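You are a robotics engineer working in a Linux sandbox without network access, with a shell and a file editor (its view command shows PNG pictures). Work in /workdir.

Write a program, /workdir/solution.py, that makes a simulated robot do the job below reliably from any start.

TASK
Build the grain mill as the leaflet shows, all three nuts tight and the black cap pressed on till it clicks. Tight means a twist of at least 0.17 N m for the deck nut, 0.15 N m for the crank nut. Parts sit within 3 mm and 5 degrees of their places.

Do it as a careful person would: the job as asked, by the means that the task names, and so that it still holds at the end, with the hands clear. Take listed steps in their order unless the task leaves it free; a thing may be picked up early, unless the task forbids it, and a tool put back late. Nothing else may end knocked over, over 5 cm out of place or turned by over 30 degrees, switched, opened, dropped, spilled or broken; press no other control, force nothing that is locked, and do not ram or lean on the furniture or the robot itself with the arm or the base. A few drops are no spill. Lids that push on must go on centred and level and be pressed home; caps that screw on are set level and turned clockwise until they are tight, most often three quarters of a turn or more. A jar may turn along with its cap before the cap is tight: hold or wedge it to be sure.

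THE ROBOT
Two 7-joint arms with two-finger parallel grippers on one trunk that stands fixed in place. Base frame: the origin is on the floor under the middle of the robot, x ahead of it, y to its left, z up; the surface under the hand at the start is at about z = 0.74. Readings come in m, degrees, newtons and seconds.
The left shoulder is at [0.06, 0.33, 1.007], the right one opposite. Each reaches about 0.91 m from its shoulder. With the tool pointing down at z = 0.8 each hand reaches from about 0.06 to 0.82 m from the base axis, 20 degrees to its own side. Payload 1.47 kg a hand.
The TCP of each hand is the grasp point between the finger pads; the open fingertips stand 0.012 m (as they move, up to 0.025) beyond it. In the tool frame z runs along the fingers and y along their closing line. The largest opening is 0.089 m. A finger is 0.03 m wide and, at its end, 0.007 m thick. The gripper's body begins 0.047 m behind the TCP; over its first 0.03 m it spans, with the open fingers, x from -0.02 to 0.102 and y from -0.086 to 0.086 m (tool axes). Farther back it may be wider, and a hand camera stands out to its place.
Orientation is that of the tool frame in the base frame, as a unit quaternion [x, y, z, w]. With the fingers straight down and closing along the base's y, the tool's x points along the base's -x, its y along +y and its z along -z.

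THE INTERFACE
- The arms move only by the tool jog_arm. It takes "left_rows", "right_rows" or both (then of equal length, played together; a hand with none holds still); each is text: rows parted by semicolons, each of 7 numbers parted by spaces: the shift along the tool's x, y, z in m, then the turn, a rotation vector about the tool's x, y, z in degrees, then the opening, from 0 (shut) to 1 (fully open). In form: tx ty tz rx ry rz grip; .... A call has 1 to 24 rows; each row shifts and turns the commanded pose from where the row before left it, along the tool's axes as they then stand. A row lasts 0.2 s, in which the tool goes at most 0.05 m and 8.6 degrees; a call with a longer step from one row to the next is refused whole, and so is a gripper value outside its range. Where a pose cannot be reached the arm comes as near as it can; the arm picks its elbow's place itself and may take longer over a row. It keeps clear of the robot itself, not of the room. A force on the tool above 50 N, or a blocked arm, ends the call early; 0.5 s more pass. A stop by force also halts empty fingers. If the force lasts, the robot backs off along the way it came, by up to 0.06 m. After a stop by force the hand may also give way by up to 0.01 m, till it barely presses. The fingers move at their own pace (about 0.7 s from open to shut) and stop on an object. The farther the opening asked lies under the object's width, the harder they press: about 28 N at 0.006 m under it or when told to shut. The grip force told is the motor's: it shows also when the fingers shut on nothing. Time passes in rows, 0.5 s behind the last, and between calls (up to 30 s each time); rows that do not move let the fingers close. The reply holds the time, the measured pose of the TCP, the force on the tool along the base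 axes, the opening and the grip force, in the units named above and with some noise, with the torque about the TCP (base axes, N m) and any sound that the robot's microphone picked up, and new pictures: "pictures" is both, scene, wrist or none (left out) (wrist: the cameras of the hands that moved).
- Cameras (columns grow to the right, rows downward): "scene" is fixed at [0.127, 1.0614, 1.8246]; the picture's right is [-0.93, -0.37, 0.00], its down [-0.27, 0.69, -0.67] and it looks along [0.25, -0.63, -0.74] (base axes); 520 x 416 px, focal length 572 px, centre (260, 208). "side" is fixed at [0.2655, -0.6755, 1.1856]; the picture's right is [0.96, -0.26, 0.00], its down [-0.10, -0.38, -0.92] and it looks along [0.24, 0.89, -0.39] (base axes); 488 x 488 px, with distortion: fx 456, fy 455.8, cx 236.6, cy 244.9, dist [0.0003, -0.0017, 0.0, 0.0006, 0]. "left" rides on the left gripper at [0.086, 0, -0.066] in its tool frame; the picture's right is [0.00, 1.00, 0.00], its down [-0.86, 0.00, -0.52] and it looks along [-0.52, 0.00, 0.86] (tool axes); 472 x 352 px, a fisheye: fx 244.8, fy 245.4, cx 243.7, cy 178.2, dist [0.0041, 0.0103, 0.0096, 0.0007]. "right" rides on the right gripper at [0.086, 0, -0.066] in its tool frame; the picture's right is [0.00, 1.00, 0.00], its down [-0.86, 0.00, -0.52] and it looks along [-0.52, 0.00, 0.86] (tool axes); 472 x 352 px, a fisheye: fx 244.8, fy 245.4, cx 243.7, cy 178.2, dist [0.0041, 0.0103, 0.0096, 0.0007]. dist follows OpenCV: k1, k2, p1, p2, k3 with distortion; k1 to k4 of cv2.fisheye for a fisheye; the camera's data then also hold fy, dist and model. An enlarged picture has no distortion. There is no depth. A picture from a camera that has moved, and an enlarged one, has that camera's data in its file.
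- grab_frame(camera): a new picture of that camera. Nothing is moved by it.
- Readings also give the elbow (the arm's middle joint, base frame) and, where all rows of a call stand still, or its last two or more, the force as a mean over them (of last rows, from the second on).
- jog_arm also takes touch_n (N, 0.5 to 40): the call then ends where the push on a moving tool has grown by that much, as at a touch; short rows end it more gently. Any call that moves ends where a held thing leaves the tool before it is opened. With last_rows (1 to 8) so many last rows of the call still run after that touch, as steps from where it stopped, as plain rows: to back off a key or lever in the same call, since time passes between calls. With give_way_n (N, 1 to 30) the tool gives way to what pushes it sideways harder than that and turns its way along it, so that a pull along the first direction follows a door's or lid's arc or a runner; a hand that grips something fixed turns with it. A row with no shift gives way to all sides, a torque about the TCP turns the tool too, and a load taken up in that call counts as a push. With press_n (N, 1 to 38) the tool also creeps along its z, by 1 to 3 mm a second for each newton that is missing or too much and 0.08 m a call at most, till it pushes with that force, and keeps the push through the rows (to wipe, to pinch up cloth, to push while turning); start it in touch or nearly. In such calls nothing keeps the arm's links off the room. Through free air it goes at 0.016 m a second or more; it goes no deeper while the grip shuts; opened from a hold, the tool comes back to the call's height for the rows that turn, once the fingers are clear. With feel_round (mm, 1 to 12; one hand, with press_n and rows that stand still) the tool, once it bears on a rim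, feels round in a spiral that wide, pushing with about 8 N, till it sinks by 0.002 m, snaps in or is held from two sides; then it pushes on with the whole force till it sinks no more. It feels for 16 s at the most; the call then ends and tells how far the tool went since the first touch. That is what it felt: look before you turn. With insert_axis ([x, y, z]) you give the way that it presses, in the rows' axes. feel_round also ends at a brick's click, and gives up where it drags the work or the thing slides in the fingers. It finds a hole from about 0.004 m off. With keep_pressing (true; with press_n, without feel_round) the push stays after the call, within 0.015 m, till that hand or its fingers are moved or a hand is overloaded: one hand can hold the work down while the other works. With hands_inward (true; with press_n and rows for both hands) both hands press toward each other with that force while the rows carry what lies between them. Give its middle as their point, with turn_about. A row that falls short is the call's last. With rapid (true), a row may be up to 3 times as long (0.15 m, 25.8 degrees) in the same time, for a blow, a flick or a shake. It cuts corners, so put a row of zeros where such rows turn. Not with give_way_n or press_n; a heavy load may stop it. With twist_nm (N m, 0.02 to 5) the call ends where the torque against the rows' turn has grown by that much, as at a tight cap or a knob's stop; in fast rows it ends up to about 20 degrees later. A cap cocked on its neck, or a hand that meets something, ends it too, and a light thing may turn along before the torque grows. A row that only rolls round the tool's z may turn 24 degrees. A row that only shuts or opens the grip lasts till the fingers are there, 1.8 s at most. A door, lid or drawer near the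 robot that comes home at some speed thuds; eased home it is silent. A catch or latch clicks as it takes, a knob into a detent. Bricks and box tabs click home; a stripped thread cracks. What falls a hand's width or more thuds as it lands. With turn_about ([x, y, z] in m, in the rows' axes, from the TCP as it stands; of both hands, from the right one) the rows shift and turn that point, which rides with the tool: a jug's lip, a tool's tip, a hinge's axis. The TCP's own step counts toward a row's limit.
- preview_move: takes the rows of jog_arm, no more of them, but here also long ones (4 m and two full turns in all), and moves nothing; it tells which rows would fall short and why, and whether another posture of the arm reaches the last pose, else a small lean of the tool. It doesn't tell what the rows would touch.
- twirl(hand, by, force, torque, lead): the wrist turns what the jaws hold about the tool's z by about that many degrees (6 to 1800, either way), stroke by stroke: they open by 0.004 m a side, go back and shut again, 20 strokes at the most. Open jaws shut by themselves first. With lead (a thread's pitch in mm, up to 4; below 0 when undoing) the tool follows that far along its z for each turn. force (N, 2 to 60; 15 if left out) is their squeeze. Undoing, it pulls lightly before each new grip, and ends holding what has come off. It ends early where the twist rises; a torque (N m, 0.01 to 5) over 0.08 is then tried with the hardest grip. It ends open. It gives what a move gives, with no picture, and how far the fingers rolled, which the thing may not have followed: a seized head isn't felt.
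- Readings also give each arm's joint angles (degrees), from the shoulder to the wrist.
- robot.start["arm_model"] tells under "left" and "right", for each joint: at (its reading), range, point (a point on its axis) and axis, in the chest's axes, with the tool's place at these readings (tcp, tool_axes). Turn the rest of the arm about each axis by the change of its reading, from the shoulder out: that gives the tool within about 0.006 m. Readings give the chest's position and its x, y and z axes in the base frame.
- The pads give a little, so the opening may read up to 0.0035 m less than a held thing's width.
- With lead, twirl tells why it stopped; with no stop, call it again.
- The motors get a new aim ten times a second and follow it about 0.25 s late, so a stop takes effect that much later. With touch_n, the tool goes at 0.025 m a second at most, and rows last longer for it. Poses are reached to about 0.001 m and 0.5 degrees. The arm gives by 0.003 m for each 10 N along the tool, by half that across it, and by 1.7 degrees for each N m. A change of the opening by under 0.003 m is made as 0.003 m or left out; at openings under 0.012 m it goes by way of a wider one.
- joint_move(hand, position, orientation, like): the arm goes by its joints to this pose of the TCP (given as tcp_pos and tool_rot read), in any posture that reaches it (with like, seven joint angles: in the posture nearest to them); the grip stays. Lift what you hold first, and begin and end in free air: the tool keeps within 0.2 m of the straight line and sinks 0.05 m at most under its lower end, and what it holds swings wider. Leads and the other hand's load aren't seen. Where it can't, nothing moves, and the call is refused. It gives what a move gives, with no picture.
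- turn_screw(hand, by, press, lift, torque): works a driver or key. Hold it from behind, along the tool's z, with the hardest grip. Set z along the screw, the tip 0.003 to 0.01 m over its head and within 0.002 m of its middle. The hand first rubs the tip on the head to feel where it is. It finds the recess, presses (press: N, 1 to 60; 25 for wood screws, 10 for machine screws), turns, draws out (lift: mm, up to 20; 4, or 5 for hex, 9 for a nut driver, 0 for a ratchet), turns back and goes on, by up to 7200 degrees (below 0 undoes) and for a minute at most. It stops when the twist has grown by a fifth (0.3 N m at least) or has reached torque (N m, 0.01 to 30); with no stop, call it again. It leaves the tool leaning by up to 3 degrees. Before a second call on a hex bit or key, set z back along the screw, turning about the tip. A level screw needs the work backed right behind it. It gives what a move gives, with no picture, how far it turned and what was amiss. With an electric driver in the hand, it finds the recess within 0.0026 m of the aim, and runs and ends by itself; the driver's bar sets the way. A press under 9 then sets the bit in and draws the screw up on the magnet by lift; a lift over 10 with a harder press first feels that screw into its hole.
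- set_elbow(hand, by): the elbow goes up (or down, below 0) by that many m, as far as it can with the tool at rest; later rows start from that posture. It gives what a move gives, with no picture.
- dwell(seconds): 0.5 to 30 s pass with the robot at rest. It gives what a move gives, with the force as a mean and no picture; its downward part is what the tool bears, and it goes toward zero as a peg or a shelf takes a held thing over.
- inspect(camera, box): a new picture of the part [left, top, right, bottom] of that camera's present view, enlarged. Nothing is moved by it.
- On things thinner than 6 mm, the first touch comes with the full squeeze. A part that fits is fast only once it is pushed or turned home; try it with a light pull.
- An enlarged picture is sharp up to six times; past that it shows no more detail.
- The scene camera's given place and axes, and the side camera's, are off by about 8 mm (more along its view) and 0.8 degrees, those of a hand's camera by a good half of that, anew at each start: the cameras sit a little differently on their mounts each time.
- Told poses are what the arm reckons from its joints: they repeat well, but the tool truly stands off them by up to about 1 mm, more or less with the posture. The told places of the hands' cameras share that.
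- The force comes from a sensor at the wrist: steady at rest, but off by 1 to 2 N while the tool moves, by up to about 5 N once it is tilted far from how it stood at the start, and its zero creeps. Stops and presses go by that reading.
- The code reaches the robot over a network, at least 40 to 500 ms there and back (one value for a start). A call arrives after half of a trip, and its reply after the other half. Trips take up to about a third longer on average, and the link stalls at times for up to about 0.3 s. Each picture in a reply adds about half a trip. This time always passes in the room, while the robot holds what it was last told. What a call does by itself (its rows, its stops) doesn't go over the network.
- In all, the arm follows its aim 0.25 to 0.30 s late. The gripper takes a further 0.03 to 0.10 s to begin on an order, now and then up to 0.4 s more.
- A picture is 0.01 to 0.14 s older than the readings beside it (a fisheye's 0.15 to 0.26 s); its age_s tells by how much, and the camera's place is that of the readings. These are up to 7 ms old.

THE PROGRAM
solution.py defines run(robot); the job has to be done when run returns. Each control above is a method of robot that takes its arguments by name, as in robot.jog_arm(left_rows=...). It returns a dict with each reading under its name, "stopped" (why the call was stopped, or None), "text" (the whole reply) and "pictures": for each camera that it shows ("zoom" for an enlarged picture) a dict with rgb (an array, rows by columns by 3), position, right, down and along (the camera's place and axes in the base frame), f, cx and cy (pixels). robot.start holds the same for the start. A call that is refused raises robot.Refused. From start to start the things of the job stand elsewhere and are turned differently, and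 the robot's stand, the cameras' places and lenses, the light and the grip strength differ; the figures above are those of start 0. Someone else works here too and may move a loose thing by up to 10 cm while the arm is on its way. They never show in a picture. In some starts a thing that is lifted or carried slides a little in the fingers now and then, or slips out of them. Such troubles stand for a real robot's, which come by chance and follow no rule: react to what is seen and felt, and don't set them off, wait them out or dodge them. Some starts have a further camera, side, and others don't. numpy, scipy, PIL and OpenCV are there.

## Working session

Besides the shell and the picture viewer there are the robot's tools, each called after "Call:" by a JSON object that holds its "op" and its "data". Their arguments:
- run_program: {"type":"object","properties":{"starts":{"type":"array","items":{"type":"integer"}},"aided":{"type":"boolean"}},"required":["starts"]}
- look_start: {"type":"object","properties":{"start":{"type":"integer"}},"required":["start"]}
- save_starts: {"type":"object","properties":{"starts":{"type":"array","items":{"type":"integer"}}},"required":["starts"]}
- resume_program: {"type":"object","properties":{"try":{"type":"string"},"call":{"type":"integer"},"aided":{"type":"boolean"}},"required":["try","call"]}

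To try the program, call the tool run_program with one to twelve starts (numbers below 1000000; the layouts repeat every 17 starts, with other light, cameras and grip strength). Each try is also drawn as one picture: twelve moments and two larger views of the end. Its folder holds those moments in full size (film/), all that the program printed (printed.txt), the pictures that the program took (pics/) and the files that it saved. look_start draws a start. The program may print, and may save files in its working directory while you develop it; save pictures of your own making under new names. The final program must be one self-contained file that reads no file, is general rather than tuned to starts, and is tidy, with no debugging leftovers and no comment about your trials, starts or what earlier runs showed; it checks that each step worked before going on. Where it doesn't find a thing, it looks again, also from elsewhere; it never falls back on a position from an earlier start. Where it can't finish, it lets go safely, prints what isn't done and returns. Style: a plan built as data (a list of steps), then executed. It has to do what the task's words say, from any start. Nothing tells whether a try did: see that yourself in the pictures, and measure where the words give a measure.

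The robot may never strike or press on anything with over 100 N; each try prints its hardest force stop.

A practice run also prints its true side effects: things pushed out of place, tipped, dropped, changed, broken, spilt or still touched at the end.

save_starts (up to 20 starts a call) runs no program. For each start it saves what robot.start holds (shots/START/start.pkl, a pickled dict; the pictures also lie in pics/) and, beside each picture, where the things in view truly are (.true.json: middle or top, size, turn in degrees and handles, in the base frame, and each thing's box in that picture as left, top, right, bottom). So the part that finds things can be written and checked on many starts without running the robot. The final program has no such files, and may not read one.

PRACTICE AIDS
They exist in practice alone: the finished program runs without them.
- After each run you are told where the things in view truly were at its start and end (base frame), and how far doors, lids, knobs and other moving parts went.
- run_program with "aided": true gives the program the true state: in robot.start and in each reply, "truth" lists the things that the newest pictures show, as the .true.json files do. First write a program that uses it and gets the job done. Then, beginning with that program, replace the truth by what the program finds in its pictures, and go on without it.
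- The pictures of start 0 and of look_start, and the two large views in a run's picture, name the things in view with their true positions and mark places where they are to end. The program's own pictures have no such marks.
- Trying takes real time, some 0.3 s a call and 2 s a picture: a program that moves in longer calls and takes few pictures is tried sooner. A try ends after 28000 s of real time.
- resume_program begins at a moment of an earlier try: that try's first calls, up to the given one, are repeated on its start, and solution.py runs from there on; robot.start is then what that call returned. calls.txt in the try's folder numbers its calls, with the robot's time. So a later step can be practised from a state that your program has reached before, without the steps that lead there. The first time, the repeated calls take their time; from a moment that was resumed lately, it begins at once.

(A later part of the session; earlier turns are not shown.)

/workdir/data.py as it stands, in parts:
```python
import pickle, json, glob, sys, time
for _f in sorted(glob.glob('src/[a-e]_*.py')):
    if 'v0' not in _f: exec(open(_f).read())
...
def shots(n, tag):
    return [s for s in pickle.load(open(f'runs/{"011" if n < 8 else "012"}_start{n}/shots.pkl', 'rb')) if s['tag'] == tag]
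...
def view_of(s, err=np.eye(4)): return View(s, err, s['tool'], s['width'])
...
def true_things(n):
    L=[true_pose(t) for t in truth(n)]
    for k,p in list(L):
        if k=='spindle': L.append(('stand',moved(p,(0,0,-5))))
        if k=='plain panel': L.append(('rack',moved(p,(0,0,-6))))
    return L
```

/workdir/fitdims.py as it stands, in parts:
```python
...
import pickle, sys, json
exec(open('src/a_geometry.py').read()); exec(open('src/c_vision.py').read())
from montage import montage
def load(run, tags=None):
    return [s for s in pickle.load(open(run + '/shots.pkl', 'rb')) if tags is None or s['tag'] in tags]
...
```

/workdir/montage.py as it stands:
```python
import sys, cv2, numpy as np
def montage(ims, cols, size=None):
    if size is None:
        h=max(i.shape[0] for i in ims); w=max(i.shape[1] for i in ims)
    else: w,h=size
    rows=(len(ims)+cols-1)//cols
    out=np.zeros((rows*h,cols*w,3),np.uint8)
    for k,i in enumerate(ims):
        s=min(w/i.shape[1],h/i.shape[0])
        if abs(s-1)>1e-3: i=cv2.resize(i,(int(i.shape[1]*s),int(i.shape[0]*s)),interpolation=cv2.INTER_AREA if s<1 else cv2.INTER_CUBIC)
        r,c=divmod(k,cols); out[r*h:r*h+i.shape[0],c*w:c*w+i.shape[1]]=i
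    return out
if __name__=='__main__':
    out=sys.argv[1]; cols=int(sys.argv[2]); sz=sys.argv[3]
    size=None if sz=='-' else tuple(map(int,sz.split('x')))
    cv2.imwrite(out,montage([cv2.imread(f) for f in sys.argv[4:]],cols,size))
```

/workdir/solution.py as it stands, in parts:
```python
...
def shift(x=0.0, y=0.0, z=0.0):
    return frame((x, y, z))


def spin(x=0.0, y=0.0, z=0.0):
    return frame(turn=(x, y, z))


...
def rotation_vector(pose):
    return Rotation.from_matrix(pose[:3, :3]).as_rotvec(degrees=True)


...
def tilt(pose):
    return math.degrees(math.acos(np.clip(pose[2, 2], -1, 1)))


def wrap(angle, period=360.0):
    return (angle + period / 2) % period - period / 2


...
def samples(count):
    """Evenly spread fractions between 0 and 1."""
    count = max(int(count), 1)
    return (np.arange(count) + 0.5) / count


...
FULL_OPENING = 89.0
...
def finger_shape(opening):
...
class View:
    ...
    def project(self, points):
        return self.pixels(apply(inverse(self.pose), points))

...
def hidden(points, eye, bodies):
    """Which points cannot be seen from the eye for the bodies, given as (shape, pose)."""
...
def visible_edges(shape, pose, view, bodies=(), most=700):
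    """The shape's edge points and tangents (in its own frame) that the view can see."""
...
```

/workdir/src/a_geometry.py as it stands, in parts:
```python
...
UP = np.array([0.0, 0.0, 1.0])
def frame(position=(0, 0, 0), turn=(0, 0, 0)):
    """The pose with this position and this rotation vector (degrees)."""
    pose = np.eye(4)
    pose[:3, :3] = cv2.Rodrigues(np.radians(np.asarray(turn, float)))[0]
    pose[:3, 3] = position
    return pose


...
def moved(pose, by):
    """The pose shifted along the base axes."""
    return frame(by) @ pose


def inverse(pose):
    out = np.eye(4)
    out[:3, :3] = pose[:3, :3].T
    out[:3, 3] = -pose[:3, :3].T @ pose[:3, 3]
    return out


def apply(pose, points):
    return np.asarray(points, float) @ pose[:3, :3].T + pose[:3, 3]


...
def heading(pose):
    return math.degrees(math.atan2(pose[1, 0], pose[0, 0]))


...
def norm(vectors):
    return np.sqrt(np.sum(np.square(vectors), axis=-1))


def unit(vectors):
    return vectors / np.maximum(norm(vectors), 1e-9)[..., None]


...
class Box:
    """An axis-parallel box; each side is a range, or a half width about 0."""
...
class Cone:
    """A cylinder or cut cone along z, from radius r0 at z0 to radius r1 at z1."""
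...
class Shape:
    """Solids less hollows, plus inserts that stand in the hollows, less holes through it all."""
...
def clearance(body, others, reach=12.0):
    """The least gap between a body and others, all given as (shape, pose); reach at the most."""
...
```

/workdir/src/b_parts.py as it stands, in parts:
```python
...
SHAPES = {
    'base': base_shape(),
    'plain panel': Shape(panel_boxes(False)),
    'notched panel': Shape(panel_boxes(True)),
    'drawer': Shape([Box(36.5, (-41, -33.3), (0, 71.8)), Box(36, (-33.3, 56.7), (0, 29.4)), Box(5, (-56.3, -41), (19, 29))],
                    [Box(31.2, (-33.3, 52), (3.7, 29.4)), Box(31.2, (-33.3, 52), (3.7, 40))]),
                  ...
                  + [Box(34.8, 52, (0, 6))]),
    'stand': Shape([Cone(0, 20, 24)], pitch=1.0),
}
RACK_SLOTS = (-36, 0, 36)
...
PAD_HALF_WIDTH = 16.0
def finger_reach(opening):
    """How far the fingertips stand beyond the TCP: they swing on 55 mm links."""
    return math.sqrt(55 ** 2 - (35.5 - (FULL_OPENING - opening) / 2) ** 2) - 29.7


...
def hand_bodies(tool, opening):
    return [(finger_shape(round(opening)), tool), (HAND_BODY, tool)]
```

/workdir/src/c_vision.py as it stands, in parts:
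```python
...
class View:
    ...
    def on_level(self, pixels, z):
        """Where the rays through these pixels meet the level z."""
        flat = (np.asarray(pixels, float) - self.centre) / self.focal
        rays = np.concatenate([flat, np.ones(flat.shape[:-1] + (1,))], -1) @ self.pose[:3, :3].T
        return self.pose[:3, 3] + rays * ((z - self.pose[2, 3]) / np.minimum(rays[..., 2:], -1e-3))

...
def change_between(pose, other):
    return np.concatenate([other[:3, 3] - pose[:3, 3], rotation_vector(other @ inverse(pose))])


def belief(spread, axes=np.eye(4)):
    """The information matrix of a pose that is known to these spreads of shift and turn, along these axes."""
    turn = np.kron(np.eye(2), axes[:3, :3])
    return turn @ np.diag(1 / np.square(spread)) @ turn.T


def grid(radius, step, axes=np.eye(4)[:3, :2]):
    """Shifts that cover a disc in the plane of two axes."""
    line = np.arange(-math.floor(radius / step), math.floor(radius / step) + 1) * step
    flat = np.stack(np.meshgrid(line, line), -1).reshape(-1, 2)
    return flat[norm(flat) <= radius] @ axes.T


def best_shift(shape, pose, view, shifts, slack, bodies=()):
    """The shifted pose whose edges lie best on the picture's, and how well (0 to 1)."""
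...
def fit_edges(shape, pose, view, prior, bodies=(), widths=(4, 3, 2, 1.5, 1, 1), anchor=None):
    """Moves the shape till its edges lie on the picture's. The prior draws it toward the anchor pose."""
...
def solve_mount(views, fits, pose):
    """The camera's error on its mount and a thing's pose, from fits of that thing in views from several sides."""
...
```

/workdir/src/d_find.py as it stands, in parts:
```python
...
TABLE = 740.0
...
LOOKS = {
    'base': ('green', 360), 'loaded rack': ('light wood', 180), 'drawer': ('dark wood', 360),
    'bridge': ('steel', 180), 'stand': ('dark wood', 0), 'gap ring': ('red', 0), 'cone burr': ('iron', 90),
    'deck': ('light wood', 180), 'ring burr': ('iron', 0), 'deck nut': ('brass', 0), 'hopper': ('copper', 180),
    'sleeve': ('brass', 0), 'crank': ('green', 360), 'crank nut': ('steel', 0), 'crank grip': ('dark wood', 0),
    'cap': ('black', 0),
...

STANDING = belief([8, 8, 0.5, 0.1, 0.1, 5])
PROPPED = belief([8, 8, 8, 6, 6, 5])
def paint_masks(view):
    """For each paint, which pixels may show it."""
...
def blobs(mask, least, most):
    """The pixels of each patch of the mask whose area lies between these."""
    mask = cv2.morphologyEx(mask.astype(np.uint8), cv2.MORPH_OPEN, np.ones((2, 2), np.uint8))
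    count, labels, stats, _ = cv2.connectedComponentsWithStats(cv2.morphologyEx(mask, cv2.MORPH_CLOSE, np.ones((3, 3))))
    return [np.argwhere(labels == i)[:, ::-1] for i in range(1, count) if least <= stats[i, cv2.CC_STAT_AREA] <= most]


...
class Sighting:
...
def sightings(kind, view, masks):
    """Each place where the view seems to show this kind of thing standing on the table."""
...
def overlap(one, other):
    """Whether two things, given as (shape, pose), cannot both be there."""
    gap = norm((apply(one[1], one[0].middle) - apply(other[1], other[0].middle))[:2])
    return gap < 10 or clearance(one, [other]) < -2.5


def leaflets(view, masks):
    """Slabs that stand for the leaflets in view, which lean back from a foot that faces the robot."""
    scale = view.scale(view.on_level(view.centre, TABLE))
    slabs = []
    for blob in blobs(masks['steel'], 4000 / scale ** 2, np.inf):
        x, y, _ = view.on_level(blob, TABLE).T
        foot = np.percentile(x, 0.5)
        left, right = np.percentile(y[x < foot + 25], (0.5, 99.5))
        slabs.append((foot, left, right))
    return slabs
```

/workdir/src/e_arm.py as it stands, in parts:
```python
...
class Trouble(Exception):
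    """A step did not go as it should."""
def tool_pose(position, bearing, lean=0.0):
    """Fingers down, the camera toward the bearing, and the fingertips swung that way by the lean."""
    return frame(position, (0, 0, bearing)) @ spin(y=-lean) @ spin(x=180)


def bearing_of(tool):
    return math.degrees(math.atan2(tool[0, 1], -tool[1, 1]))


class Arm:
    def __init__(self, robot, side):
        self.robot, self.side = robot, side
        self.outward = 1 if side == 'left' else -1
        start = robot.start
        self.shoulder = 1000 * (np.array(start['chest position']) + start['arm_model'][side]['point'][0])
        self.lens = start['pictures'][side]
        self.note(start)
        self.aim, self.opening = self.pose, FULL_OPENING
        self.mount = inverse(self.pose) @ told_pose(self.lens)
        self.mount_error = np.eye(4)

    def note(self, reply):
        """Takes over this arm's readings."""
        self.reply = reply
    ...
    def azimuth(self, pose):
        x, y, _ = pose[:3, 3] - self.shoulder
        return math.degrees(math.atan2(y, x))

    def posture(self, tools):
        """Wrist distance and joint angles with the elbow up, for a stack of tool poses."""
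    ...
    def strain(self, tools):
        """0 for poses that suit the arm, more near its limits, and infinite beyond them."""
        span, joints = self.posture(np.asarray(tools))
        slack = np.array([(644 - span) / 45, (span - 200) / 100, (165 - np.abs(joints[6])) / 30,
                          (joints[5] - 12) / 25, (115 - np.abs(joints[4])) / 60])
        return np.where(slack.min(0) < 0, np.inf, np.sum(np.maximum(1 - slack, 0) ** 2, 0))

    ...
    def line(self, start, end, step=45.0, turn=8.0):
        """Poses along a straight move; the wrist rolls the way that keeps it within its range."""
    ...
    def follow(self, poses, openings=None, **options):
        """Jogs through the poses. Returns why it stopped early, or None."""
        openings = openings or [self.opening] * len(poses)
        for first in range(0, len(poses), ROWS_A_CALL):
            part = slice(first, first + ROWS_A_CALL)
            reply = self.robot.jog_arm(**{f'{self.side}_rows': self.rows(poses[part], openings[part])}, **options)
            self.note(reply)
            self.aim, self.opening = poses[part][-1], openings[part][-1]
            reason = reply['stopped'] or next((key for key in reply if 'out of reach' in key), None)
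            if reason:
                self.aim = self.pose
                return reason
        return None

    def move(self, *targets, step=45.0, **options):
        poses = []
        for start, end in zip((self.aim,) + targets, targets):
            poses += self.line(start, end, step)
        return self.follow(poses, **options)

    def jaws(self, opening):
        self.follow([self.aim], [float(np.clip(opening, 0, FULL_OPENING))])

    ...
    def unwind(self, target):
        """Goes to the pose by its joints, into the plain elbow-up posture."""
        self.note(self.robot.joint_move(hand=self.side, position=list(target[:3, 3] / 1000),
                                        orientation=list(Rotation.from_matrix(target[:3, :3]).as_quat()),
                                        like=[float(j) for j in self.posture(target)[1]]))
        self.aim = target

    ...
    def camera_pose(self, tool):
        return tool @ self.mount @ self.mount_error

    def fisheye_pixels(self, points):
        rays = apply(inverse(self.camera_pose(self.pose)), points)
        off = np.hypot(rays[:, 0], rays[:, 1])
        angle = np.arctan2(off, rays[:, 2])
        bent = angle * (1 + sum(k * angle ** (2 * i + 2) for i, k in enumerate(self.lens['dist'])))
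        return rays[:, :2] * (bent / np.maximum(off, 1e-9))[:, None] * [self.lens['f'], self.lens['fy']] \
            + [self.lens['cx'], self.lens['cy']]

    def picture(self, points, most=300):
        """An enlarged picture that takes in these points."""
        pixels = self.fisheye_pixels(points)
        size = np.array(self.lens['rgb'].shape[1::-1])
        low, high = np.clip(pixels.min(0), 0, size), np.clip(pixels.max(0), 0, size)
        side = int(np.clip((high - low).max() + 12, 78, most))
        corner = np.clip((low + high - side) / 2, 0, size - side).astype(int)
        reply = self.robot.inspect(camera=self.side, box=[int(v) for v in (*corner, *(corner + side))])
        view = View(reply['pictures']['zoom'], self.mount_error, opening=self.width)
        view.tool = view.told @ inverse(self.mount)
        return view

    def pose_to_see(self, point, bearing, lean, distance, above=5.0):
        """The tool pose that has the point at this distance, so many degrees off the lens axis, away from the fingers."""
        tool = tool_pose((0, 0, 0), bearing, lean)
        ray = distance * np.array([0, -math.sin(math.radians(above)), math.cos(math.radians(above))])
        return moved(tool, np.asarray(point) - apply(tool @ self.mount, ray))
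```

```bash
cd /workdir && python - <<'E'
s=open('src/d_find.py').read()
a=s.index('def leaflets')
s=s[:a]+'''def leaflets(view, masks):
    """A slab, as (shape, pose), for each leaflet in view. They lean back from a foot that faces the robot."""
    scale = view.scale(view.on_level(view.centre, TABLE))
    slabs = []
    for blob in blobs(masks['steel'], 4000 / scale ** 2, np.inf):
        x, y, _ = view.on_level(blob, TABLE).T
        foot = np.percentile(x, 0.5)
        sides = np.percentile(y[x < foot + 25], (0.5, 99.5)) + (-10, 10)
        slabs.append((Shape([Box((0, 60), sides, (0, 290))], pitch=12), frame((foot, 0, TABLE), (0, 25, 0))))
    return slabs
'''
open('src/d_find.py','w').write(s)
s=open('src/c_vision.py').read()
a=s.index('def belief'); b=s.index('def grid')
s=s[:a]+'''def belief(spread, axes=np.eye(4), pivot=(0, 0, 0)):
    """The information matrix of a pose known to these spreads of shift and turn, along these axes.

    The pivot is the point, from the pose's origin, that the spreads of shift hold for."""
    lever = np.eye(6)
    lever[:3, 3:] = np.radians(np.cross(np.eye(3), pivot)).T
    to_axes = np.kron(np.eye(2), axes[:3, :3].T) @ lever
    return to_axes.T @ np.diag(1 / np.square(spread)) @ to_axes


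'''+s[b:]
open('src/c_vision.py','w').write(s)

s=open('src/e_arm.py').read()
s=s.replace('''            if reason:
                self.aim = self.pose
                return reason
        return None
''','''            if reason:
                self.aim = self.pose
                return reason
        return None
''')
a=s.index('    def move(self'); b=s.index('    def jaws(')
s=s[:a]+'''    def route(self, *targets, step=45.0):
        return [pose for start, end in zip((self.aim,) + targets, targets) for pose in self.line(start, end, step)]

    def move(self, *targets, step=45.0, **options):
        return self.follow(self.route(*targets, step=step), **options)

    def settle(self, target, within=0.3):
        """Aims anew, in free air, till the readings agree with the target."""
        for _ in range(4):
            miss = change_between(self.pose, target)
            if norm(miss[:3]) < within and norm(miss[3:]) < within:
                break
            self.aim = self.pose
            self.move(target, target, step=15)

    def within_reach(self, pose):
        """The pose, drawn toward the shoulder if the arm cannot stretch that far."""
        inward = unit((self.shoulder - pose[:3, 3]) * [1, 1, 0])
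        while self.posture(pose)[0] > 642:
            pose = moved(pose, 2 * inward)
        return pose

'''+s[b:]
open('src/e_arm.py','w').write(s)
E
cat > src/f_plan.py <<'E'


# ----------------------------------------------------------------------------
# The plan
# ----------------------------------------------------------------------------

ALL_ROUND = tuple(range(0, 360, 15))
ENDWISE = (0, 180)
CROSSWISE = (90, 270)
FOURFOLD = ENDWISE + CROSSWISE


@dataclass(frozen=True)
class Grip:
    """A way to hold a part, in its own frame."""
    width: float
    low: float                  # height of the pads' lowest corner
    bearings: tuple = ALL_ROUND
    at: tuple = (0, 0)
    broad: bool = False         # the pads lie on faces, and not along a line
    spare: float = 12.0         # opening beyond the width on the way in
    leans: tuple = (0, 10, 20, 30, 40, 50)
    cost: float = 0.0

    def tool(self, bearing, lean):
        """The tool's pose in the part's frame."""
        tip = finger_reach(self.width)
        touch = (0, 0, tip - 10) if self.broad else (-14 * math.sqrt(min(lean / 40, 1)), 0, tip)
        tool = tool_pose((0, 0, 0), bearing, lean)
        x, y, _ = apply(tool, touch)
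        return moved(tool, (self.at[0] - x, self.at[1] - y, self.low - apply(tool, (-PAD_HALF_WIDTH, 0, tip))[2]))


PANEL_GRIPS = [Grip(7.8, 50, ENDWISE, broad=True), Grip(85.6, 58, CROSSWISE, broad=True, cost=1.5)]

GRIPS = {
    'plain panel': PANEL_GRIPS,
    'notched panel': PANEL_GRIPS,
    'drawer': [Grip(7.7, 45, ENDWISE, (0, -37.15), broad=True), Grip(73, 52, CROSSWISE, (0, -37.15), cost=2)],
    'bridge': [Grip(22, 2, ENDWISE, broad=True), Grip(22, 12.5, cost=1)],
    'spindle': [Grip(7.8, 75, FOURFOLD, broad=True, spare=20)],
    'gap ring': [Grip(21, 1)],
    'cone burr': [Grip(29.5, 9)],
    'deck': [Grip(39, 1, ENDWISE, (0, 40.5 * s), spare=10) for s in (-1, 1)]
            + [Grip(39, 1, CROSSWISE, (40.5 * s, 0), spare=10) for s in (-1, 1)],
    'ring burr': [Grip(58, 19)],
    'deck nut': [Grip(22.4, 2, leans=(0, 10, 20, 30))],
    'hopper': [Grip(27, 32, (340, 0, 20, 160, 180, 200))],
    'sleeve': [Grip(17.9, 34)],
    'crank': [Grip(11.7, 1.5, ENDWISE, (32, 0), broad=True)],
    'crank nut': [Grip(25.4, 2, leans=(0, 10, 20, 30))],
    'crank grip': [Grip(25, 8)],
    'cap': [Grip(16, 2)],
}


@dataclass(frozen=True)
class Step:
    """A part comes down onto its guide, to its place in the guide's frame."""
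    name: str
    kind: str
    guide: str
    place: tuple
    turns: tuple = ALL_ROUND    # the headings, against the guide's, that are as good as each other
    slide: float = 0.0          # how far above its place it may be let go, to slide home in its guide
    finish: str = 'let go'


PLAN = [
    Step('back panel', 'plain panel', 'base', (0, 48, 17), ENDWISE, slide=50),
    Step('left panel', 'notched panel', 'base', (-48, 0, 17), CROSSWISE, slide=50),
    Step('right panel', 'notched panel', 'base', (48, 0, 17), CROSSWISE, slide=50),
    Step('drawer', 'drawer', 'base', (0, -14.2, 17), (0,), slide=30),
    Step('bridge', 'bridge', 'base', (0, 0, 51.5), ENDWISE, slide=15),
    Step('spindle', 'spindle', 'bridge', (0, 0, 2), FOURFOLD),
    Step('gap ring', 'gap ring', 'spindle', (0, 0, 21), slide=45),
    Step('cone burr', 'cone burr', 'spindle', (0, 0, 28), FOURFOLD, slide=35),
    Step('deck', 'deck', 'base', (0, 0, 93), ENDWISE, slide=16),
    Step('ring burr', 'ring burr', 'deck', (0, 0, -6), slide=10),
    Step('front deck nut', 'deck nut', 'base', (-48, -48, 105), finish='screw'),
    Step('back deck nut', 'deck nut', 'base', (48, 48, 105), finish='screw'),
    Step('hopper', 'hopper', 'ring burr', (0, 0, 18), ENDWISE),
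    Step('sleeve', 'sleeve', 'spindle', (0, 0, 49), slide=20),
    Step('crank', 'crank', 'spindle', (0, 0, 99), (0,)),
    Step('crank nut', 'crank nut', 'spindle', (0, 0, 111), finish='screw'),
    Step('crank grip', 'crank grip', 'crank', (72.3, 0, 12)),
    Step('cap', 'cap', 'crank', (72.3, 0, 42), finish='press'),
]
E
cat > src/g_bench.py <<'E'


# ----------------------------------------------------------------------------
# What is where, and the ways between
# ----------------------------------------------------------------------------

TABLE_BODY = Shape([Box((250, 1100), 900, (TABLE - 50, TABLE))], pitch=500), np.eye(4)


@dataclass(eq=False)
class Thing:
    kind: str
    pose: np.ndarray

    @property
    def shape(self):
        return SHAPES[self.kind]

    @property
    def body(self):
        return self.shape, self.pose

    @property
    def middle(self):
        return apply(self.pose, self.shape.middle)


def raised(pose, height):
    return moved(pose, UP * height)


def upright(pose):
    return frame(pose[:3, 3], (0, 0, heading(pose)))


class Bench:
    """The things on the table, the mill as far as it is built, and the two arms."""

    def __init__(self, robot):
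        self.arms = [Arm(robot, side) for side in ('left', 'right')]
        self.loose, self.mill, self.walls = [], {}, []

    def bodies(self, but=None):
        return [thing.body for thing in (*self.loose, *self.mill.values()) if thing is not but]

    def obstacles(self, but=None):
        return self.bodies(but) + self.walls

    # Ways

    def gap(self, arm, tool, opening, reach=12.0):
        """The least gap between the hand, with what it holds, and all else."""
        bodies = hand_bodies(tool, opening)
        if arm.held:
            bodies.append((arm.held.shape, tool @ arm.in_hand))
        others = self.obstacles() + [TABLE_BODY]
        return min(clearance(body, others, reach) for body in bodies)

    def travel(self, arm, target, opening=None):
        """Goes up as far as needed, across, and down to the target."""
        opening = arm.opening if opening is None else opening
        widest = max(opening, arm.opening)
        arm.aim = start = arm.pose
        need = min(15.0, self.gap(arm, start, widest, 15) - 0.5, self.gap(arm, target, widest, 15) - 0.5)
        for height in np.arange(max(start[2, 3], target[2, 3]), 1200, 25):
            corners = [raised(pose, height - pose[2, 3]) for pose in (start, target)]
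            across = [arm.within_reach(pose) for pose in [corners[0]] + arm.line(*corners, step=25)]
            poses = arm.route(across[0], step=25) + across[1:] + arm.line(across[-1], target, step=25)
            if all(self.gap(arm, pose, widest, 15) >= (15 if height > target[2, 3] + 1 and pose is across[len(across) // 2]
                                                       else need) for pose in poses):
                break
        else:
            raise Trouble('no free way for the hand')
        poses = arm.route(*poses, target)
        reason = arm.follow(poses, [opening] * len(poses))
        if reason:
            raise Trouble(f'the arm was stopped on its way: {reason}')

    def park(self, arm):
        target = tool_pose((400, 480 * arm.outward, 1090), 0, 5)
        if norm(arm.pose[:3, 3] - target[:3, 3]) > 5:
            if arm.pose[2, 3] < 1020:
                self.travel(arm, arm.within_reach(raised(arm.pose, 1060 - arm.pose[2, 3])))
            arm.unwind(target)

    def take_turn(self, arm):
        """Gets the other arm out of this one's way."""
        self.park(self.other(arm))

    def other(self, arm):
        return self.arms[self.arms[0] is arm]

    def nearer_arm(self, point):
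        return self.arms[int(point[1] < 0)]

    # The first look round

    def overview(self, arm, spot, bearing=0.0, distance=450.0):
        """A picture of the table round this spot, from high above."""
        point = np.array([*spot, TABLE])
        far = norm((point - arm.shoulder)[:2]) > 560
        self.travel(arm, arm.within_reach(arm.pose_to_see(point, bearing, 30 if far else 15, distance, 14)))
        camera = arm.camera_pose(arm.pose)
        square = apply(inverse(camera), point) + 0.445 * distance * np.array([(1, 0, 0), (-1, 0, 0), (0, 1, 0), (0, -1, 0)])
        return arm.picture(apply(camera, square))

    def survey(self):
        """Looks the table over, finds the base, calibrates both hand cameras on it and finds the parts."""
        views = []
        for arm in self.arms:
            arm.unwind(tool_pose((400, 480 * arm.outward, 1090), 0, 5))
        for arm, (outer, inner) in zip(self.arms, ((490, 200), (-380, -90))):
            self.take_turn(arm)
            views += [(arm, self.overview(arm, spot)) for spot in ((480, outer), (730, outer), (730, inner), (480, inner))]
        masks = [paint_masks(view) for _, view in views]
        self.walls = [slab for (_, view), mask in zip(views, masks) for slab in leaflets(view, mask)]
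        seen = [sighting for (_, view), mask in zip(views, masks) for sighting in sightings('base', view, mask)]
        self.mill['base'] = Thing('base', max(seen, key=lambda sighting: sighting.score).pose)
        for arm in reversed(self.arms):
            self.calibrate(arm)
        for arm, view in views:
            view.pose = view.told @ arm.mount_error
        self.adopt([sighting for (_, view), mask in zip(views, masks) for kind in STOCK
                    for sighting in sightings(kind, view, mask)], STOCK)

    def calibrate(self, arm):
        self.take_turn(arm)
        base = self.mill['base']
        views, fits = [], []
        for turn, lean in ((-100, 0), (-45, 25), (45, 25), (100, 0)):
            def cost(choice):
                off_turn, off_lean, above = choice
                tool = arm.pose_to_see(base.middle, arm.azimuth(base.pose) + turn + off_turn, lean + off_lean, 280, above)
                return arm.strain(tool) + abs(off_turn) / 40 + abs(off_lean) / 15 + abs(above - 8) / 20 \
                    + 10 * (tool[2, 3] < TABLE + 195), tool
            choices = itertools.product((-30, -15, 0, 15, 30), (-20, -10, 0, 10, 20, 30), (0, 8, 16))
            self.travel(arm, min(map(cost, choices), key=lambda entry: entry[0])[1])
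            view = arm.picture(apply(base.pose, 1.1 * base.shape.corners))
            pose, score = best_shift(*base.body, view, grid(25, 1.2), 3)
            if score > 0.4:
                views.append(view)
                fits.append(fit_edges(base.shape, pose, view, belief([10, 10, 10, 2, 2, 3]), widths=(6, 5, 4, 3, 2, 1.5, 1, 1)))
        if len(fits) < 3:
            raise Trouble('the base is not where it was seen')
        arm.mount_error, pose, _ = solve_mount(views, fits, base.pose)
        base.pose = upright(pose)

    def adopt(self, seen, wanted):
        """Takes the best sightings as things, so many of each kind as wanted. Those far from the base count for less."""
        wanted = dict(wanted)

        def worth(sighting):
            away = norm(sighting.pose[:2, 3] - self.mill['base'].pose[:2, 3])
            return sighting.score * math.exp(-(max(away - 400, 0) / 250) ** 2)

        for sighting in sorted(seen, key=worth, reverse=True):
            body = SHAPES[sighting.kind], sighting.pose
            if worth(sighting) > 0.3 and wanted.get(sighting.kind) and not any(overlap(body, other) for other in self.bodies()):
                wanted[sighting.kind] -= 1
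                self.loose += [Thing(kind, sighting.pose @ frame(at))
                               for kind, at in MADE_OF.get(sighting.kind, [(sighting.kind, (0, 0, 0))])]
E
python - <<'E'
s=open('/workdir/src/d_find.py').read()
s=s.replace('''STANDING = belief''','''STOCK = {kind: 2 if kind == 'deck nut' else 1 for kind in LOOKS if kind != 'base'}
MADE_OF = {
    'loaded rack': [('rack', (0, 0, 0))] + [('notched panel' if y else 'plain panel', (0, y, 6)) for y in RACK_SLOTS],
    'stand': [('stand', (0, 0, 0)), ('spindle', (0, 0, 5))],
}

STANDING = belief''')
open('/workdir/src/d_find.py','w').write(s)
s=open('/workdir/src/e_arm.py').read()
s=s.replace('''        self.mount_error = np.eye(4)

    def note''','''        self.mount_error = np.eye(4)
        self.held, self.in_hand = None, None

    def note''')
open('/workdir/src/e_arm.py','w').write(s)
s=open('/workdir/src/b_parts.py').read()
s=s.replace("'stand': Shape([Cone(0, 20, 24)], pitch=1.0),","'stand': Shape([Cone(0, 20, 24)], [Cone(5, 29, 4.4)], pitch=1.0),")
open('/workdir/src/b_parts.py','w').write(s)
E
```

```text
(no output)
```

```bash
cd /workdir && python - <<'E'
s=open('src/g_bench.py').read()
a=s.index('    def travel('); b=s.index('    def park(')
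s=s[:a]+'''    def travel(self, arm, target, opening=None):
        """Goes up as far as needed, across, and down to the target."""
        opening = arm.opening if opening is None else opening
        arm.aim = start = arm.pose

        def gap(pose):
            return self.gap(arm, pose, max(opening, arm.opening), 16)

        ends = [(pose[:3, 3], gap(pose) - 1) for pose in (start, target)]
        tight = min(3, *(least for _, least in ends))

        def wanted(pose):
            return min(15, *(least + 0.2 * norm((pose[:3, 3] - place)[:2]) for place, least in ends))

        for height in np.arange(max(start[2, 3], target[2, 3]), TABLE + 500, 25):
            corners = [raised(pose, height - pose[2, 3]) for pose in (start, target)]
            across = [arm.within_reach(pose) for pose in corners[:1] + arm.line(*corners, step=30)]
            up, down = arm.line(start, across[0], step=30), arm.line(across[-1], target, step=30)
            if all(gap(pose) >= wanted(pose) for pose in across) and all(gap(pose) >= tight for pose in up + down):
                break
        else:
            raise Trouble('no free way for the hand')
        poses = arm.route(*up, *across[1:], *down, target)
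        reason = arm.follow(poses, [opening] * len(poses))
        if reason:
            raise Trouble(f'the arm was stopped on its way: {reason}')

'''+s[b:]
open('src/g_bench.py','w').write(s)
s=open('src/e_arm.py').read()
s=s.replace("def fisheye_pixels(self, points):\n        rays = apply(inverse(self.camera_pose(self.pose)), points)","def fisheye_pixels(self, tool, points):\n        rays = apply(inverse(self.camera_pose(tool)), points)")
s=s.replace("pixels = self.fisheye_pixels(points)\n        size = np.array(self.lens['rgb'].shape[1::-1])\n","pixels, size = self.fisheye_pixels(self.pose, points), self.frame_size\n")
s=s.replace("        self.note(start)\n","        self.frame_size = np.array(self.lens['rgb'].shape[1::-1])\n        self.note(start)\n")
s=s.replace('''    def picture(self''','''    def would_see(self, tool, points):
        """Which points the camera would see past the fingers and what they hold."""
        pixels = self.fisheye_pixels(tool, points)
        bodies = [(finger_shape(round(self.opening)), tool)] + ([(self.held.shape, tool @ self.in_hand)] if self.held else [])
        return np.all((pixels > 10) & (pixels < self.frame_size - 10), 1) & ~hidden(points, self.camera_pose(tool)[:3, 3], bodies)

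    def picture(self''')
open('src/e_arm.py','w').write(s)
E
cat > src/h_work.py <<'E'


# ----------------------------------------------------------------------------
# Fetching a part and putting it in its place
# ----------------------------------------------------------------------------

# How far each part of the mill may stand off where it was thought: shifts, then turns, about its origin.
PLAY = {
    'base': (2, 2, 1, 0.1, 0.1, 0.5),
    'spindle': (0.4, 0.4, 0.3, 2, 2, 6),
    'crank': (1.5, 1.5, 0.4, 1, 1, 6),
}
SOME_PLAY = (0.8, 0.8, 0.3, 0.5, 0.5, 2)


@dataclass
class Choice:
    """Which hand takes a part, how, and which way round the part goes in."""
    arm: Arm
    grip: Grip
    hold: np.ndarray            # the tool's pose in the part's frame
    turn: float
    slide: float


class Fitter(Bench):

    # Looking closely

    def look(self, arm, thing, prior, reach=4.0, turns=(0,), focus=None):
        """Fits the thing to a new picture. Returns the fit, or None if it is not there."""
        view = arm.picture(apply(thing.pose, thing.shape.sparse if focus is None else focus))
        bodies = self.bodies(but=thing)
        if arm.held and arm.held is not thing:
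            bodies.append((arm.held.shape, view.tool @ arm.in_hand))
        scale = view.scale(thing.middle)
        slack = int(np.clip(round(0.6 / scale), 1, 5))
        axes = arm.pose[:3, [0, 2]] if thing is arm.held else np.eye(3)[:, :2]
        pose, _ = max((best_shift(thing.shape, thing.pose @ spin(z=turn), view, grid(reach, slack * scale, axes), slack, bodies)
                       for turn in turns), key=lambda entry: entry[1])
        anchor = frame(thing.pose[:3, 3], rotation_vector(pose))
        fit = fit_edges(thing.shape, pose, view, prior, bodies, (1.5 * slack + 1,) * 3 + (slack + 0.5, 2, 1.5, 1, 1), anchor)
        return fit if fit.support > 0.35 else None

    def locate(self, arm, thing, reach, any_heading=False):
        """Measures a loose thing anew. Returns whether it was there."""
        period = 90 if thing.kind == 'spindle' else LOOKS.get(thing.kind, (None, 180))[1]
        turns = np.arange(-45, 45, 6) if any_heading and period == 90 else (0, -3, 3) if period else (0,)
        spread = {'deck': (8, 8, 8, 6, 6, 5), 'spindle': (4, 4, 0.5, 2, 2, 8)}.get(thing.kind, (8, 8, 0.6, 0.1, 0.1, 8))
        if 'panel' in thing.kind:
            spread = (8, 8, 0.6, 3, 0.2, 3)
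        fit = self.look(arm, thing, belief(spread, thing.pose), reach, turns)
        if fit:
            thing.pose = fit.pose
        return fit is not None

    def measure_hold(self, arm):
        """Measures how the held part sits in the hand."""
        part = arm.held
        part.pose = arm.pose @ arm.in_hand
        pivot = apply(arm.pose, (0, 0, finger_reach(arm.width) - 6)) - part.pose[:3, 3]
        fit = self.look(arm, part, belief((1.0, 0.5, 1.0, 1, 2, 1), arm.pose, pivot), 3)
        if not fit:
            raise Trouble(f'the {part.kind} is not in the hand as it should be')
        part.pose, arm.in_hand = fit.pose, inverse(arm.pose) @ fit.pose

    def measure_mill(self, arm, *names):
        """Measures the base, which takes all that is built along, and then these parts."""
        for name in dict.fromkeys(('base', *names)):
            thing = self.mill[name]
            turns = (0, -6, 6, -12, 12) if name in ('spindle', 'crank') else (0,)
            fit = self.look(arm, thing, belief(PLAY.get(name, SOME_PLAY)), 4, turns)
            if not fit:
                raise Trouble(f'the {name} is not where it should be')
            change = fit.pose @ inverse(thing.pose)
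            for part in self.mill.values() if name == 'base' else [thing]:
                part.pose = change @ part.pose

    # Choosing a way

    def seat(self, step, turn):
        return self.mill[step.guide].pose @ frame(step.place, (0, 0, turn))

    def clear_height(self, shape, pose, others, gap=5.0):
        """How far above this pose the shape is clear of the others, from there on up."""
        return next((h + 2 for h in range(150, -1, -2) if clearance((shape, pose @ shift(z=h)), others, gap + 1) < gap), 0)

    def can_take(self, thing, grip, hold):
        others = self.obstacles(but=thing) + [TABLE_BODY]
        opening = min(grip.width + grip.spare, FULL_OPENING)
        return all(clearance(body, others, 5) > (0.3 if height == 0 else 3) and clearance(body, [thing.body], 3) > 0.5
                   for height in (0, 10, 25, 50, 80) for body in hand_bodies(raised(thing.pose @ hold, height), opening))

    def lowest_release(self, tool, grip, hover):
        """How far above this pose the hand has to stop, to come down and open without touching the mill."""
        others = self.obstacles()

        def free(height):
            return all(clearance(body, others, 3) > 0.8 for opening in (grip.width, min(grip.width + 6, FULL_OPENING))
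                       for body in hand_bodies(raised(tool, height), opening))

        blocked = next((height for height in range(5 * (hover // 5 + 1), -1, -5) if not free(height)), None)
        return 0 if blocked is None else next((blocked + up for up in range(1, 5) if free(blocked + up)), blocked + 5)

    def choose(self, step, thing):
        """The hand and grip that suit both where the part lies and where it goes."""
        seats = np.array([self.seat(step, turn) for turn in step.turns])
        hover = self.clear_height(thing.shape, seats[0], [part.body for part in self.mill.values()])
        options = []
        for arm, grip in itertools.product(self.arms, GRIPS[thing.kind]):
            for lean in grip.leans:
                holds = np.array([grip.tool(bearing, lean) for bearing in grip.bearings])
                takes, puts = thing.pose @ holds, seats[:, None] @ holds
                costs = np.maximum(arm.strain(takes), arm.strain(raised(takes, 40))) + grip.cost + lean / 60 \
                    + np.maximum(arm.strain(puts), arm.strain(raised(puts, hover))) \
                    + np.maximum(-arm.outward * thing.pose[1, 3] - 50, 0) / 200 \
                    + (np.abs(arm.posture(takes)[1][6]) + np.abs(arm.posture(puts)[1][6])) / 600
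                options += [(costs[t, b], arm, grip, holds[b], t) for t, b in np.argwhere(np.isfinite(costs))]
        best, best_cost, known = None, np.inf, {}
        for cost, arm, grip, hold, t in sorted(options, key=lambda option: option[0]):
            if cost >= best_cost:
                break
            take, put = ('take', *np.round(hold, 2).flat), ('put', *np.round(seats[t] @ hold, 2).flat)
            if take not in known:
                known[take] = self.can_take(thing, grip, hold)
            if known[take] and put not in known:
                known[put] = self.lowest_release(seats[t] @ hold, grip, hover)
            if known[take] and known[put] <= step.slide and cost + known[put] / 25 < best_cost:
                best, best_cost = Choice(arm, grip, hold, step.turns[t], known[put]), cost + known[put] / 25
        if not best:
            raise Trouble(f'no hand can take the {thing.kind} to its place')
        return best

    # Fetching

    def fetch(self, step):
        thing = min((t for t in self.loose if t.kind == step.kind), key=lambda t: t.pose[0, 3])
        choice = self.choose(step, thing)
        arm = choice.arm
        self.take_turn(arm)
        take = thing.pose @ choice.hold
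        rise = max(apply(thing.pose, thing.shape.corners)[:, 2].max() - thing.pose[2, 3] - choice.grip.low, 0) + 8
        self.travel(arm, arm.within_reach(raised(take, rise + 15) @ shift(z=-50)), FULL_OPENING)
        if not self.locate(arm, thing, 8, any_heading=True):
            raise Trouble(f'the {thing.kind} is gone')
        if thing.kind in ('spindle', 'cone burr'):
            choice = self.choose(step, thing)
            arm = choice.arm
            self.take_turn(arm)
        self.grasp(thing, choice, rise)
        return choice

    def grasp(self, thing, choice, rise):
        arm, grip = choice.arm, choice.grip
        self.travel(arm, raised(thing.pose @ choice.hold, rise), min(grip.width + grip.spare, FULL_OPENING))
        if not self.locate(arm, thing, 4):
            raise Trouble(f'the {thing.kind} is gone')
        take = thing.pose @ choice.hold
        arm.settle(raised(take, rise))
        if arm.move(raised(arm.aim, -rise), step=10, touch_n=5):
            raise Trouble(f'the fingers met something on their way to the {thing.kind}')
        arm.jaws(max(grip.width - 10, 0))
        if abs(arm.width + 1.5 - grip.width) > 4:
            raise Trouble(f'the fingers missed the {thing.kind}')
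        self.loose.remove(thing)
        arm.held, arm.in_hand = thing, inverse(arm.pose) @ thing.pose
        lift = self.clear_height(thing.shape, thing.pose, self.bodies()) + 10
        arm.move(raised(arm.aim, min(lift, 30)), step=8)
        self.travel(arm, arm.within_reach(raised(take, max(lift, 30))))
        self.measure_hold(arm)

    # Placing

    def viewpoint(self, arm, near, guide):
        """A pose near this one from which the camera sees the base and the guide well."""
        points = [apply(thing.pose, thing.shape.sparse[::max(len(thing.shape.sparse) // 60, 1)])
                  for thing in (self.mill['base'], guide)]
        level = spin(z=bearing_of(near))

        def cost(offset):
            tool = moved(near, apply(level, offset))
            if not np.isfinite(arm.strain(tool)) or self.gap(arm, tool, arm.opening, 6) < 3:
                return np.inf
            return norm(np.array(offset)) / 500 - sum(min(arm.would_see(tool, some).mean(), 0.6) for some in points)

        return moved(near, apply(level, min(itertools.product((0, -40, -80, -120), (0, -70, 70), (0, 40, 80)), key=cost)))

    def line_up(self, step, choice):
        """Brings the held part straight above its place. Returns how far above."""
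        arm, guide = choice.arm, self.mill[step.guide]
        hover = self.clear_height(arm.held.shape, self.seat(step, choice.turn), [part.body for part in self.mill.values()])

        def above(extra=0.0):
            return self.seat(step, choice.turn) @ shift(z=hover + extra) @ inverse(arm.in_hand)

        self.travel(arm, self.viewpoint(arm, above(8), guide))
        self.measure_mill(arm, step.guide)
        self.travel(arm, above())
        self.measure_hold(arm)
        arm.settle(above())
        return hover

    def height_over(self, arm, seat):
        """How far the held part is above its place."""
        return (inverse(seat) @ arm.pose @ arm.in_hand)[2, 3]

    def lower(self, arm, seat, height, force=4.0):
        """Lowers the held part along the seat's axis to this height, or till it touches."""
        return arm.move(moved(arm.aim, seat[:3, 2] * (height - self.height_over(arm, seat))), step=8, touch_n=force)

    def work_in(self, arm, seat, height):
        """Lowers the held part to this height. Where it meets a rim, it tries again a little to each side in turn."""
        tries = [(0, 0)] + [(r * math.cos(a), r * math.sin(a)) for r, count in ((0.7, 6), (1.4, 10), (2.1, 14))
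                            for a in 2 * np.pi * samples(count)]
        centre, stuck_at, attempt = seat, np.inf, 0
        while attempt < len(tries):
            self.lower(arm, seat, height - (2 if height == 0 else 0))
            reached = self.height_over(arm, seat)
            if reached < height + 1.3:
                return
            if reached < stuck_at - 2:
                centre, stuck_at, attempt = centre @ shift(*tries[attempt]), reached, 0
            attempt += 1
            arm.move(moved(arm.aim, seat[:3, 2] * 2), step=4)
            if attempt < len(tries):
                arm.settle(centre @ shift(*tries[attempt], reached + 2) @ inverse(arm.in_hand))
        raise Trouble(f'the {arm.held.kind} does not go in')

    def let_go(self, step, choice):
        arm, part = choice.arm, choice.arm.held
        arm.jaws(choice.grip.width + 6)
        arm.held = None
        part.pose = self.seat(step, step.turns[0])
        self.mill[step.name] = part
        rise = next(h for h in range(10, 200, 5) if self.gap(arm, raised(arm.aim, h), arm.opening, 12) > 8
                    and clearance((finger_shape(round(arm.opening)), raised(arm.aim, h)), [part.body]) > 8)
        arm.move(arm.within_reach(raised(arm.aim, rise)), step=15)

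    def check(self, step, arm):
        """Looks whether the part sits in its place."""
        part = self.mill[step.name]
        self.travel(arm, self.viewpoint(arm, arm.within_reach(raised(arm.pose, 20)), part), FULL_OPENING)
        self.measure_mill(arm)
        fit = self.look(arm, part, belief((2, 2, 2, 2, 2, 4)), 3)
        if not fit or norm(change_between(self.seat(step, step.turns[0]), fit.pose)[:3]) > 2.8:
            raise Trouble(f'the {step.name} does not sit in its place')

    def fit_part(self, step):
        choice = self.fetch(step)
        self.line_up(step, choice)
        self.work_in(choice.arm, self.seat(step, choice.turn), choice.slide)
        self.let_go(step, choice)
        self.check(step, choice.arm)
E
cat > dev.py <<'E'


# development aids (not in the final program)
import builtins, pickle, time, os, base64, zlib, traceback
LOG = open('log.txt', 'w')
def fmt(x):
    if isinstance(x, np.ndarray) and x.shape == (4, 4): return '<%.1f %.1f %.1f|%s>' % (*x[:3, 3], ' '.join('%.1f' % v for v in (heading(x), tilt(x))))
    if isinstance(x, np.ndarray): return '[' + ' '.join('%.1f' % v for v in x.ravel()) + ']'
    return '%.2f' % x if isinstance(x, float) else str(x)
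def log(*a): builtins.print(*map(fmt, a), file=LOG, flush=True)
class Counted:
    def __init__(self, robot, n=0): self._r, self.n, self.start, self.Refused = robot, n, robot.start, robot.Refused
    def __getattr__(self, name):
        def call(**k):
            r = getattr(self._r, name)(**k); self.n += 1; self.last = r
            if name in ('twirl',) or r.get('stopped') or 'sound' in r.get('text', '').lower() or 'heard' in r.get('text', '').lower():
                log('   #%d' % self.n, name, {a: b for a, b in k.items() if 'rows' not in a}, str(r.get('stopped'))[:90],
                    [l[:200] for l in r['text'].split('\n') if not l.startswith(('left_', 'right_', 'clock', 'chest', 'truth')) and (not r.get('stopped') or r['stopped'][:30] not in l)])
            return r
        return call
def wrapm(cls, name, before=None, after=None):
    f = getattr(cls, name, None)
    if f is None: return
    def g(self, *a, **k):
        c = before(self, *a, **k) if before else None
        r = f(self, *a, **k)
        if after: after(self, r, c, *a, **k)
        return r
    setattr(cls, name, g)
LASTFIT = [None]
_fit_edges = fit_edges
def fit_edges(shape, pose, view, prior, bodies=(), *a, **k):
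    f = _fit_edges(shape, pose, view, prior, bodies, *a, **k); LASTFIT[0] = (shape, f, view, bodies); return f
def overlay(tag):
    shape, f, view, bodies = LASTFIT[0]
    im = np.clip(255 * (view.rgb[:, :, ::-1] / 255.) ** 0.7, 0, 255).astype(np.uint8).copy()
    pts, _, _ = visible_edges(shape, f.pose, view, bodies, 500)
    for p in view.project(apply(f.pose, pts)): cv2.circle(im, tuple(np.round(p * 4).astype(int)), 3, (0, 255, 255), -1, cv2.LINE_AA, 2)
    im = im[::-1, ::-1].copy(); cv2.putText(im, tag, (3, 14), 0, .5, (0, 0, 255), 1)
    cv2.imwrite('o%s.jpg' % tag.replace(' ', '_'), im)
def _look(self, r, c, arm, thing, *a, **k):
    f = LASTFIT[0][1]; overlay('%04d %s' % (arm.robot.n, thing.kind))
    log('  #%d look' % arm.robot.n, arm.side[0], thing.kind + ('*' if thing is arm.held else ''), 'sup %.2f len %d' % (f.support, f.length), 'd', change_between(thing.pose, f.pose))
wrapm(Fitter, 'look', after=_look)
wrapm(Fitter, 'choose', lambda *a: time.process_time(), lambda s, r, c, step, thing: log('  choose', r.arm.side, 'w', r.grip.width, 'lean %.0f' % (180 - tilt(r.hold)), 'bearing %.0f -> %.0f' % (bearing_of(thing.pose @ r.hold), bearing_of(s.seat(step, r.turn) @ r.hold)), 'slide', r.slide, '%.1fs' % (time.process_time() - c)))
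wrapm(Fitter, 'lower', after=lambda s, r, c, arm, seat, h, *a, **k: log('  #%d lower' % arm.robot.n, 'to', float(h), 'at', (inverse(seat) @ arm.pose @ arm.in_hand)[:3, 3], 'F', arm.force, bool(r)))
wrapm(Arm, 'jaws', after=lambda s, r, c, o: log('  #%d jaws %.1f -> %.1f' % (s.robot.n, o, s.width), 'F', s.force, 'elbow off %.0f' % np.abs(wrap(np.array(s.joints) - s.posture(s.pose)[1])).max()))
def dump(bench, k):
    d = dict(n=bench.arms[0].robot.n, k=k, loose=[(t.kind, t.pose) for t in bench.loose], mill={n: (t.kind, t.pose) for n, t in bench.mill.items()},
             walls=[(s.low, s.high, p) for s, p in bench.walls],
             arms=[{a: ({**b, 'rgb': None} if a == 'lens' else b) for a, b in vars(arm).items() if a not in ('robot', 'reply')} for arm in bench.arms])
    pickle.dump(d, open('state_%d.pkl' % k, 'wb'))
def restore(robot, blob):
    d = pickle.loads(zlib.decompress(base64.b64decode(blob))); robot.n = d['n']
    b = Builder.__new__(Builder); b.arms = []
    for v in d['arms']:
        a = Arm.__new__(Arm); vars(a).update(v); a.robot = robot; b.arms.append(a)
    b.loose = [Thing(*t) for t in d['loose']]; b.mill = {n: Thing(*t) for n, t in d['mill'].items()}
    b.walls = [(Shape([Box(*zip(lo, hi))], pitch=12), p) for lo, hi, p in d['walls']]
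    return b, d['k']
def run(robot):
    robot = Counted(robot)
    if STATE: bench, first = restore(robot, STATE)
    else:
        bench, first = Builder(robot), 0; bench.survey(); log('survey', *[t.kind for t in bench.loose], '%.0fs' % time.process_time())
    try:
        for k, step in list(enumerate(PLAN))[first:LAST]:
            dump(bench, k); log('STEP', k, step.name, '#%d' % robot.n, 'cpu %.0f' % time.process_time())
            bench.fit_part(step)
        dump(bench, min(LAST, len(PLAN))); log('END', '#%d' % robot.n)
        if 'extra' in globals(): extra(bench, robot)
    except Exception as e:
        log(traceback.format_exc()[-900:]); print('FAILED', repr(e)[:150])
E
cat > build.py <<'E'
"""build.py LAST [RUN K] [extra.py]: development build"""
import sys, glob, base64, zlib, pickle
a = sys.argv[1:]; extra = [x for x in a if x.endswith('.py')]; a = [x for x in a if x not in extra]
src = ''.join(open(f).read() for f in sorted(glob.glob('src/[a-y]_*.py')) if 'v0' not in f)
state = None
if len(a) > 1:
    raw = open(f'runs/{a[1]}/state_{a[2]}.pkl', 'rb').read(); state = base64.b64encode(zlib.compress(raw)).decode(); print('resume at call', pickle.loads(raw)['n'])
if 'class Builder' not in src: src += '\nBuilder = Fitter\n'
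open('solution.py', 'w').write(src + open('dev.py').read() + f'STATE = {state!r}\nLAST = {a[0]}\n' + ''.join(open(x).read() for x in extra))
E
cat > ov.py <<'E'
"""ov.py RUN FROM TO [cols size]: montage of overlays"""
import sys, glob, cv2
from montage import montage
r, a, b = sys.argv[1], int(sys.argv[2]), int(sys.argv[3]); cols = int(sys.argv[4]) if len(sys.argv) > 4 else 4; size = int(sys.argv[5]) if len(sys.argv) > 5 else 400
fs = [f for f in sorted(glob.glob(f'runs/{r}/o*.jpg')) if a <= int(f.split('/')[-1][1:5]) <= b]
cv2.imwrite('v/m.png', montage([cv2.imread(f) for f in fs], min(cols, len(fs)), (size, size)))
E
rm src/e_arm_v0.py base_lib.py; sed -i "s/src\/\[a-e\]_/src\/[a-y]_/" data.py; python build.py 6 && cat > t_choose.py <<'E'
from data import *
R={**pickle.load(open('fa.pkl','rb')),**pickle.load(open('fb.pkl','rb'))}
class FR: pass
def bench_of(n):
    r=FR(); r.start=pickle.load(open(f'shots/{n}/start.pkl','rb')); b=Fitter(r)
    T=true_things(n); b.mill['base']=Thing(*next(t for t in T if t[0]=='base'))
    b.loose=[Thing(*t) for t in T if t[0] not in('base','deck nut')]
    b.adopt([Sighting(*c) for c in R[n]],{'deck nut':2,'cap':1,'crank nut':1})
    for s in shots(n,'survey'):
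        v=view_of(s); b.walls+=leaflets(v,paint_masks(v))
    return b
if __name__=='__main__':
  for n in map(int,sys.argv[1:]):
    b=bench_of(n); out=[]; t0=time.time()
    for st in PLAN:
        th=min((t for t in b.loose if t.kind==st.kind),key=lambda t:t.pose[0,3])
        try:
            c=b.choose(st,th); out.append('%s%d%s%s'%(c.arm.side[0].upper(),round(180-tilt(c.hold)),'*' if c.grip.cost else '','/%d'%c.slide if c.slide else ''))
        except Trouble as e: out.append('FAIL:'+st.name)
        b.loose.remove(th); th.pose=b.seat(st,st.turns[0]); b.mill[st.name]=th
    print(n,*out,'%.0fs'%(time.time()-t0),flush=True)
E
(python t_choose.py 0 1 & python t_choose.py 10 13; wait)
```

```text
10 L20*/39 L10 L20*/39 L20 R0 R20 R40 L10/12 L40/9 R10 L0 L20 FAIL:hopper FAIL:sleeve R0 R10 R0 R0 7s
0 L0 L0 L10 L0 L0 L0 R40 R30 L40/9 L0/2 L0 L30 FAIL:hopper R20/14 L10 L0 L0 L0 7s
13 L20 L0 L20*/39 L0 L40/9 L10 R30/6 R30 L40/9 R30 L0 L10 FAIL:hopper L0/14 L0 L0 L0 L0 9s
1 L0 L0 L20 L10 L0 R10 L40 R30 L40/8 R0/2 L0 L0 FAIL:hopper L0/14 FAIL:crank R0 R10 R10 11s
```

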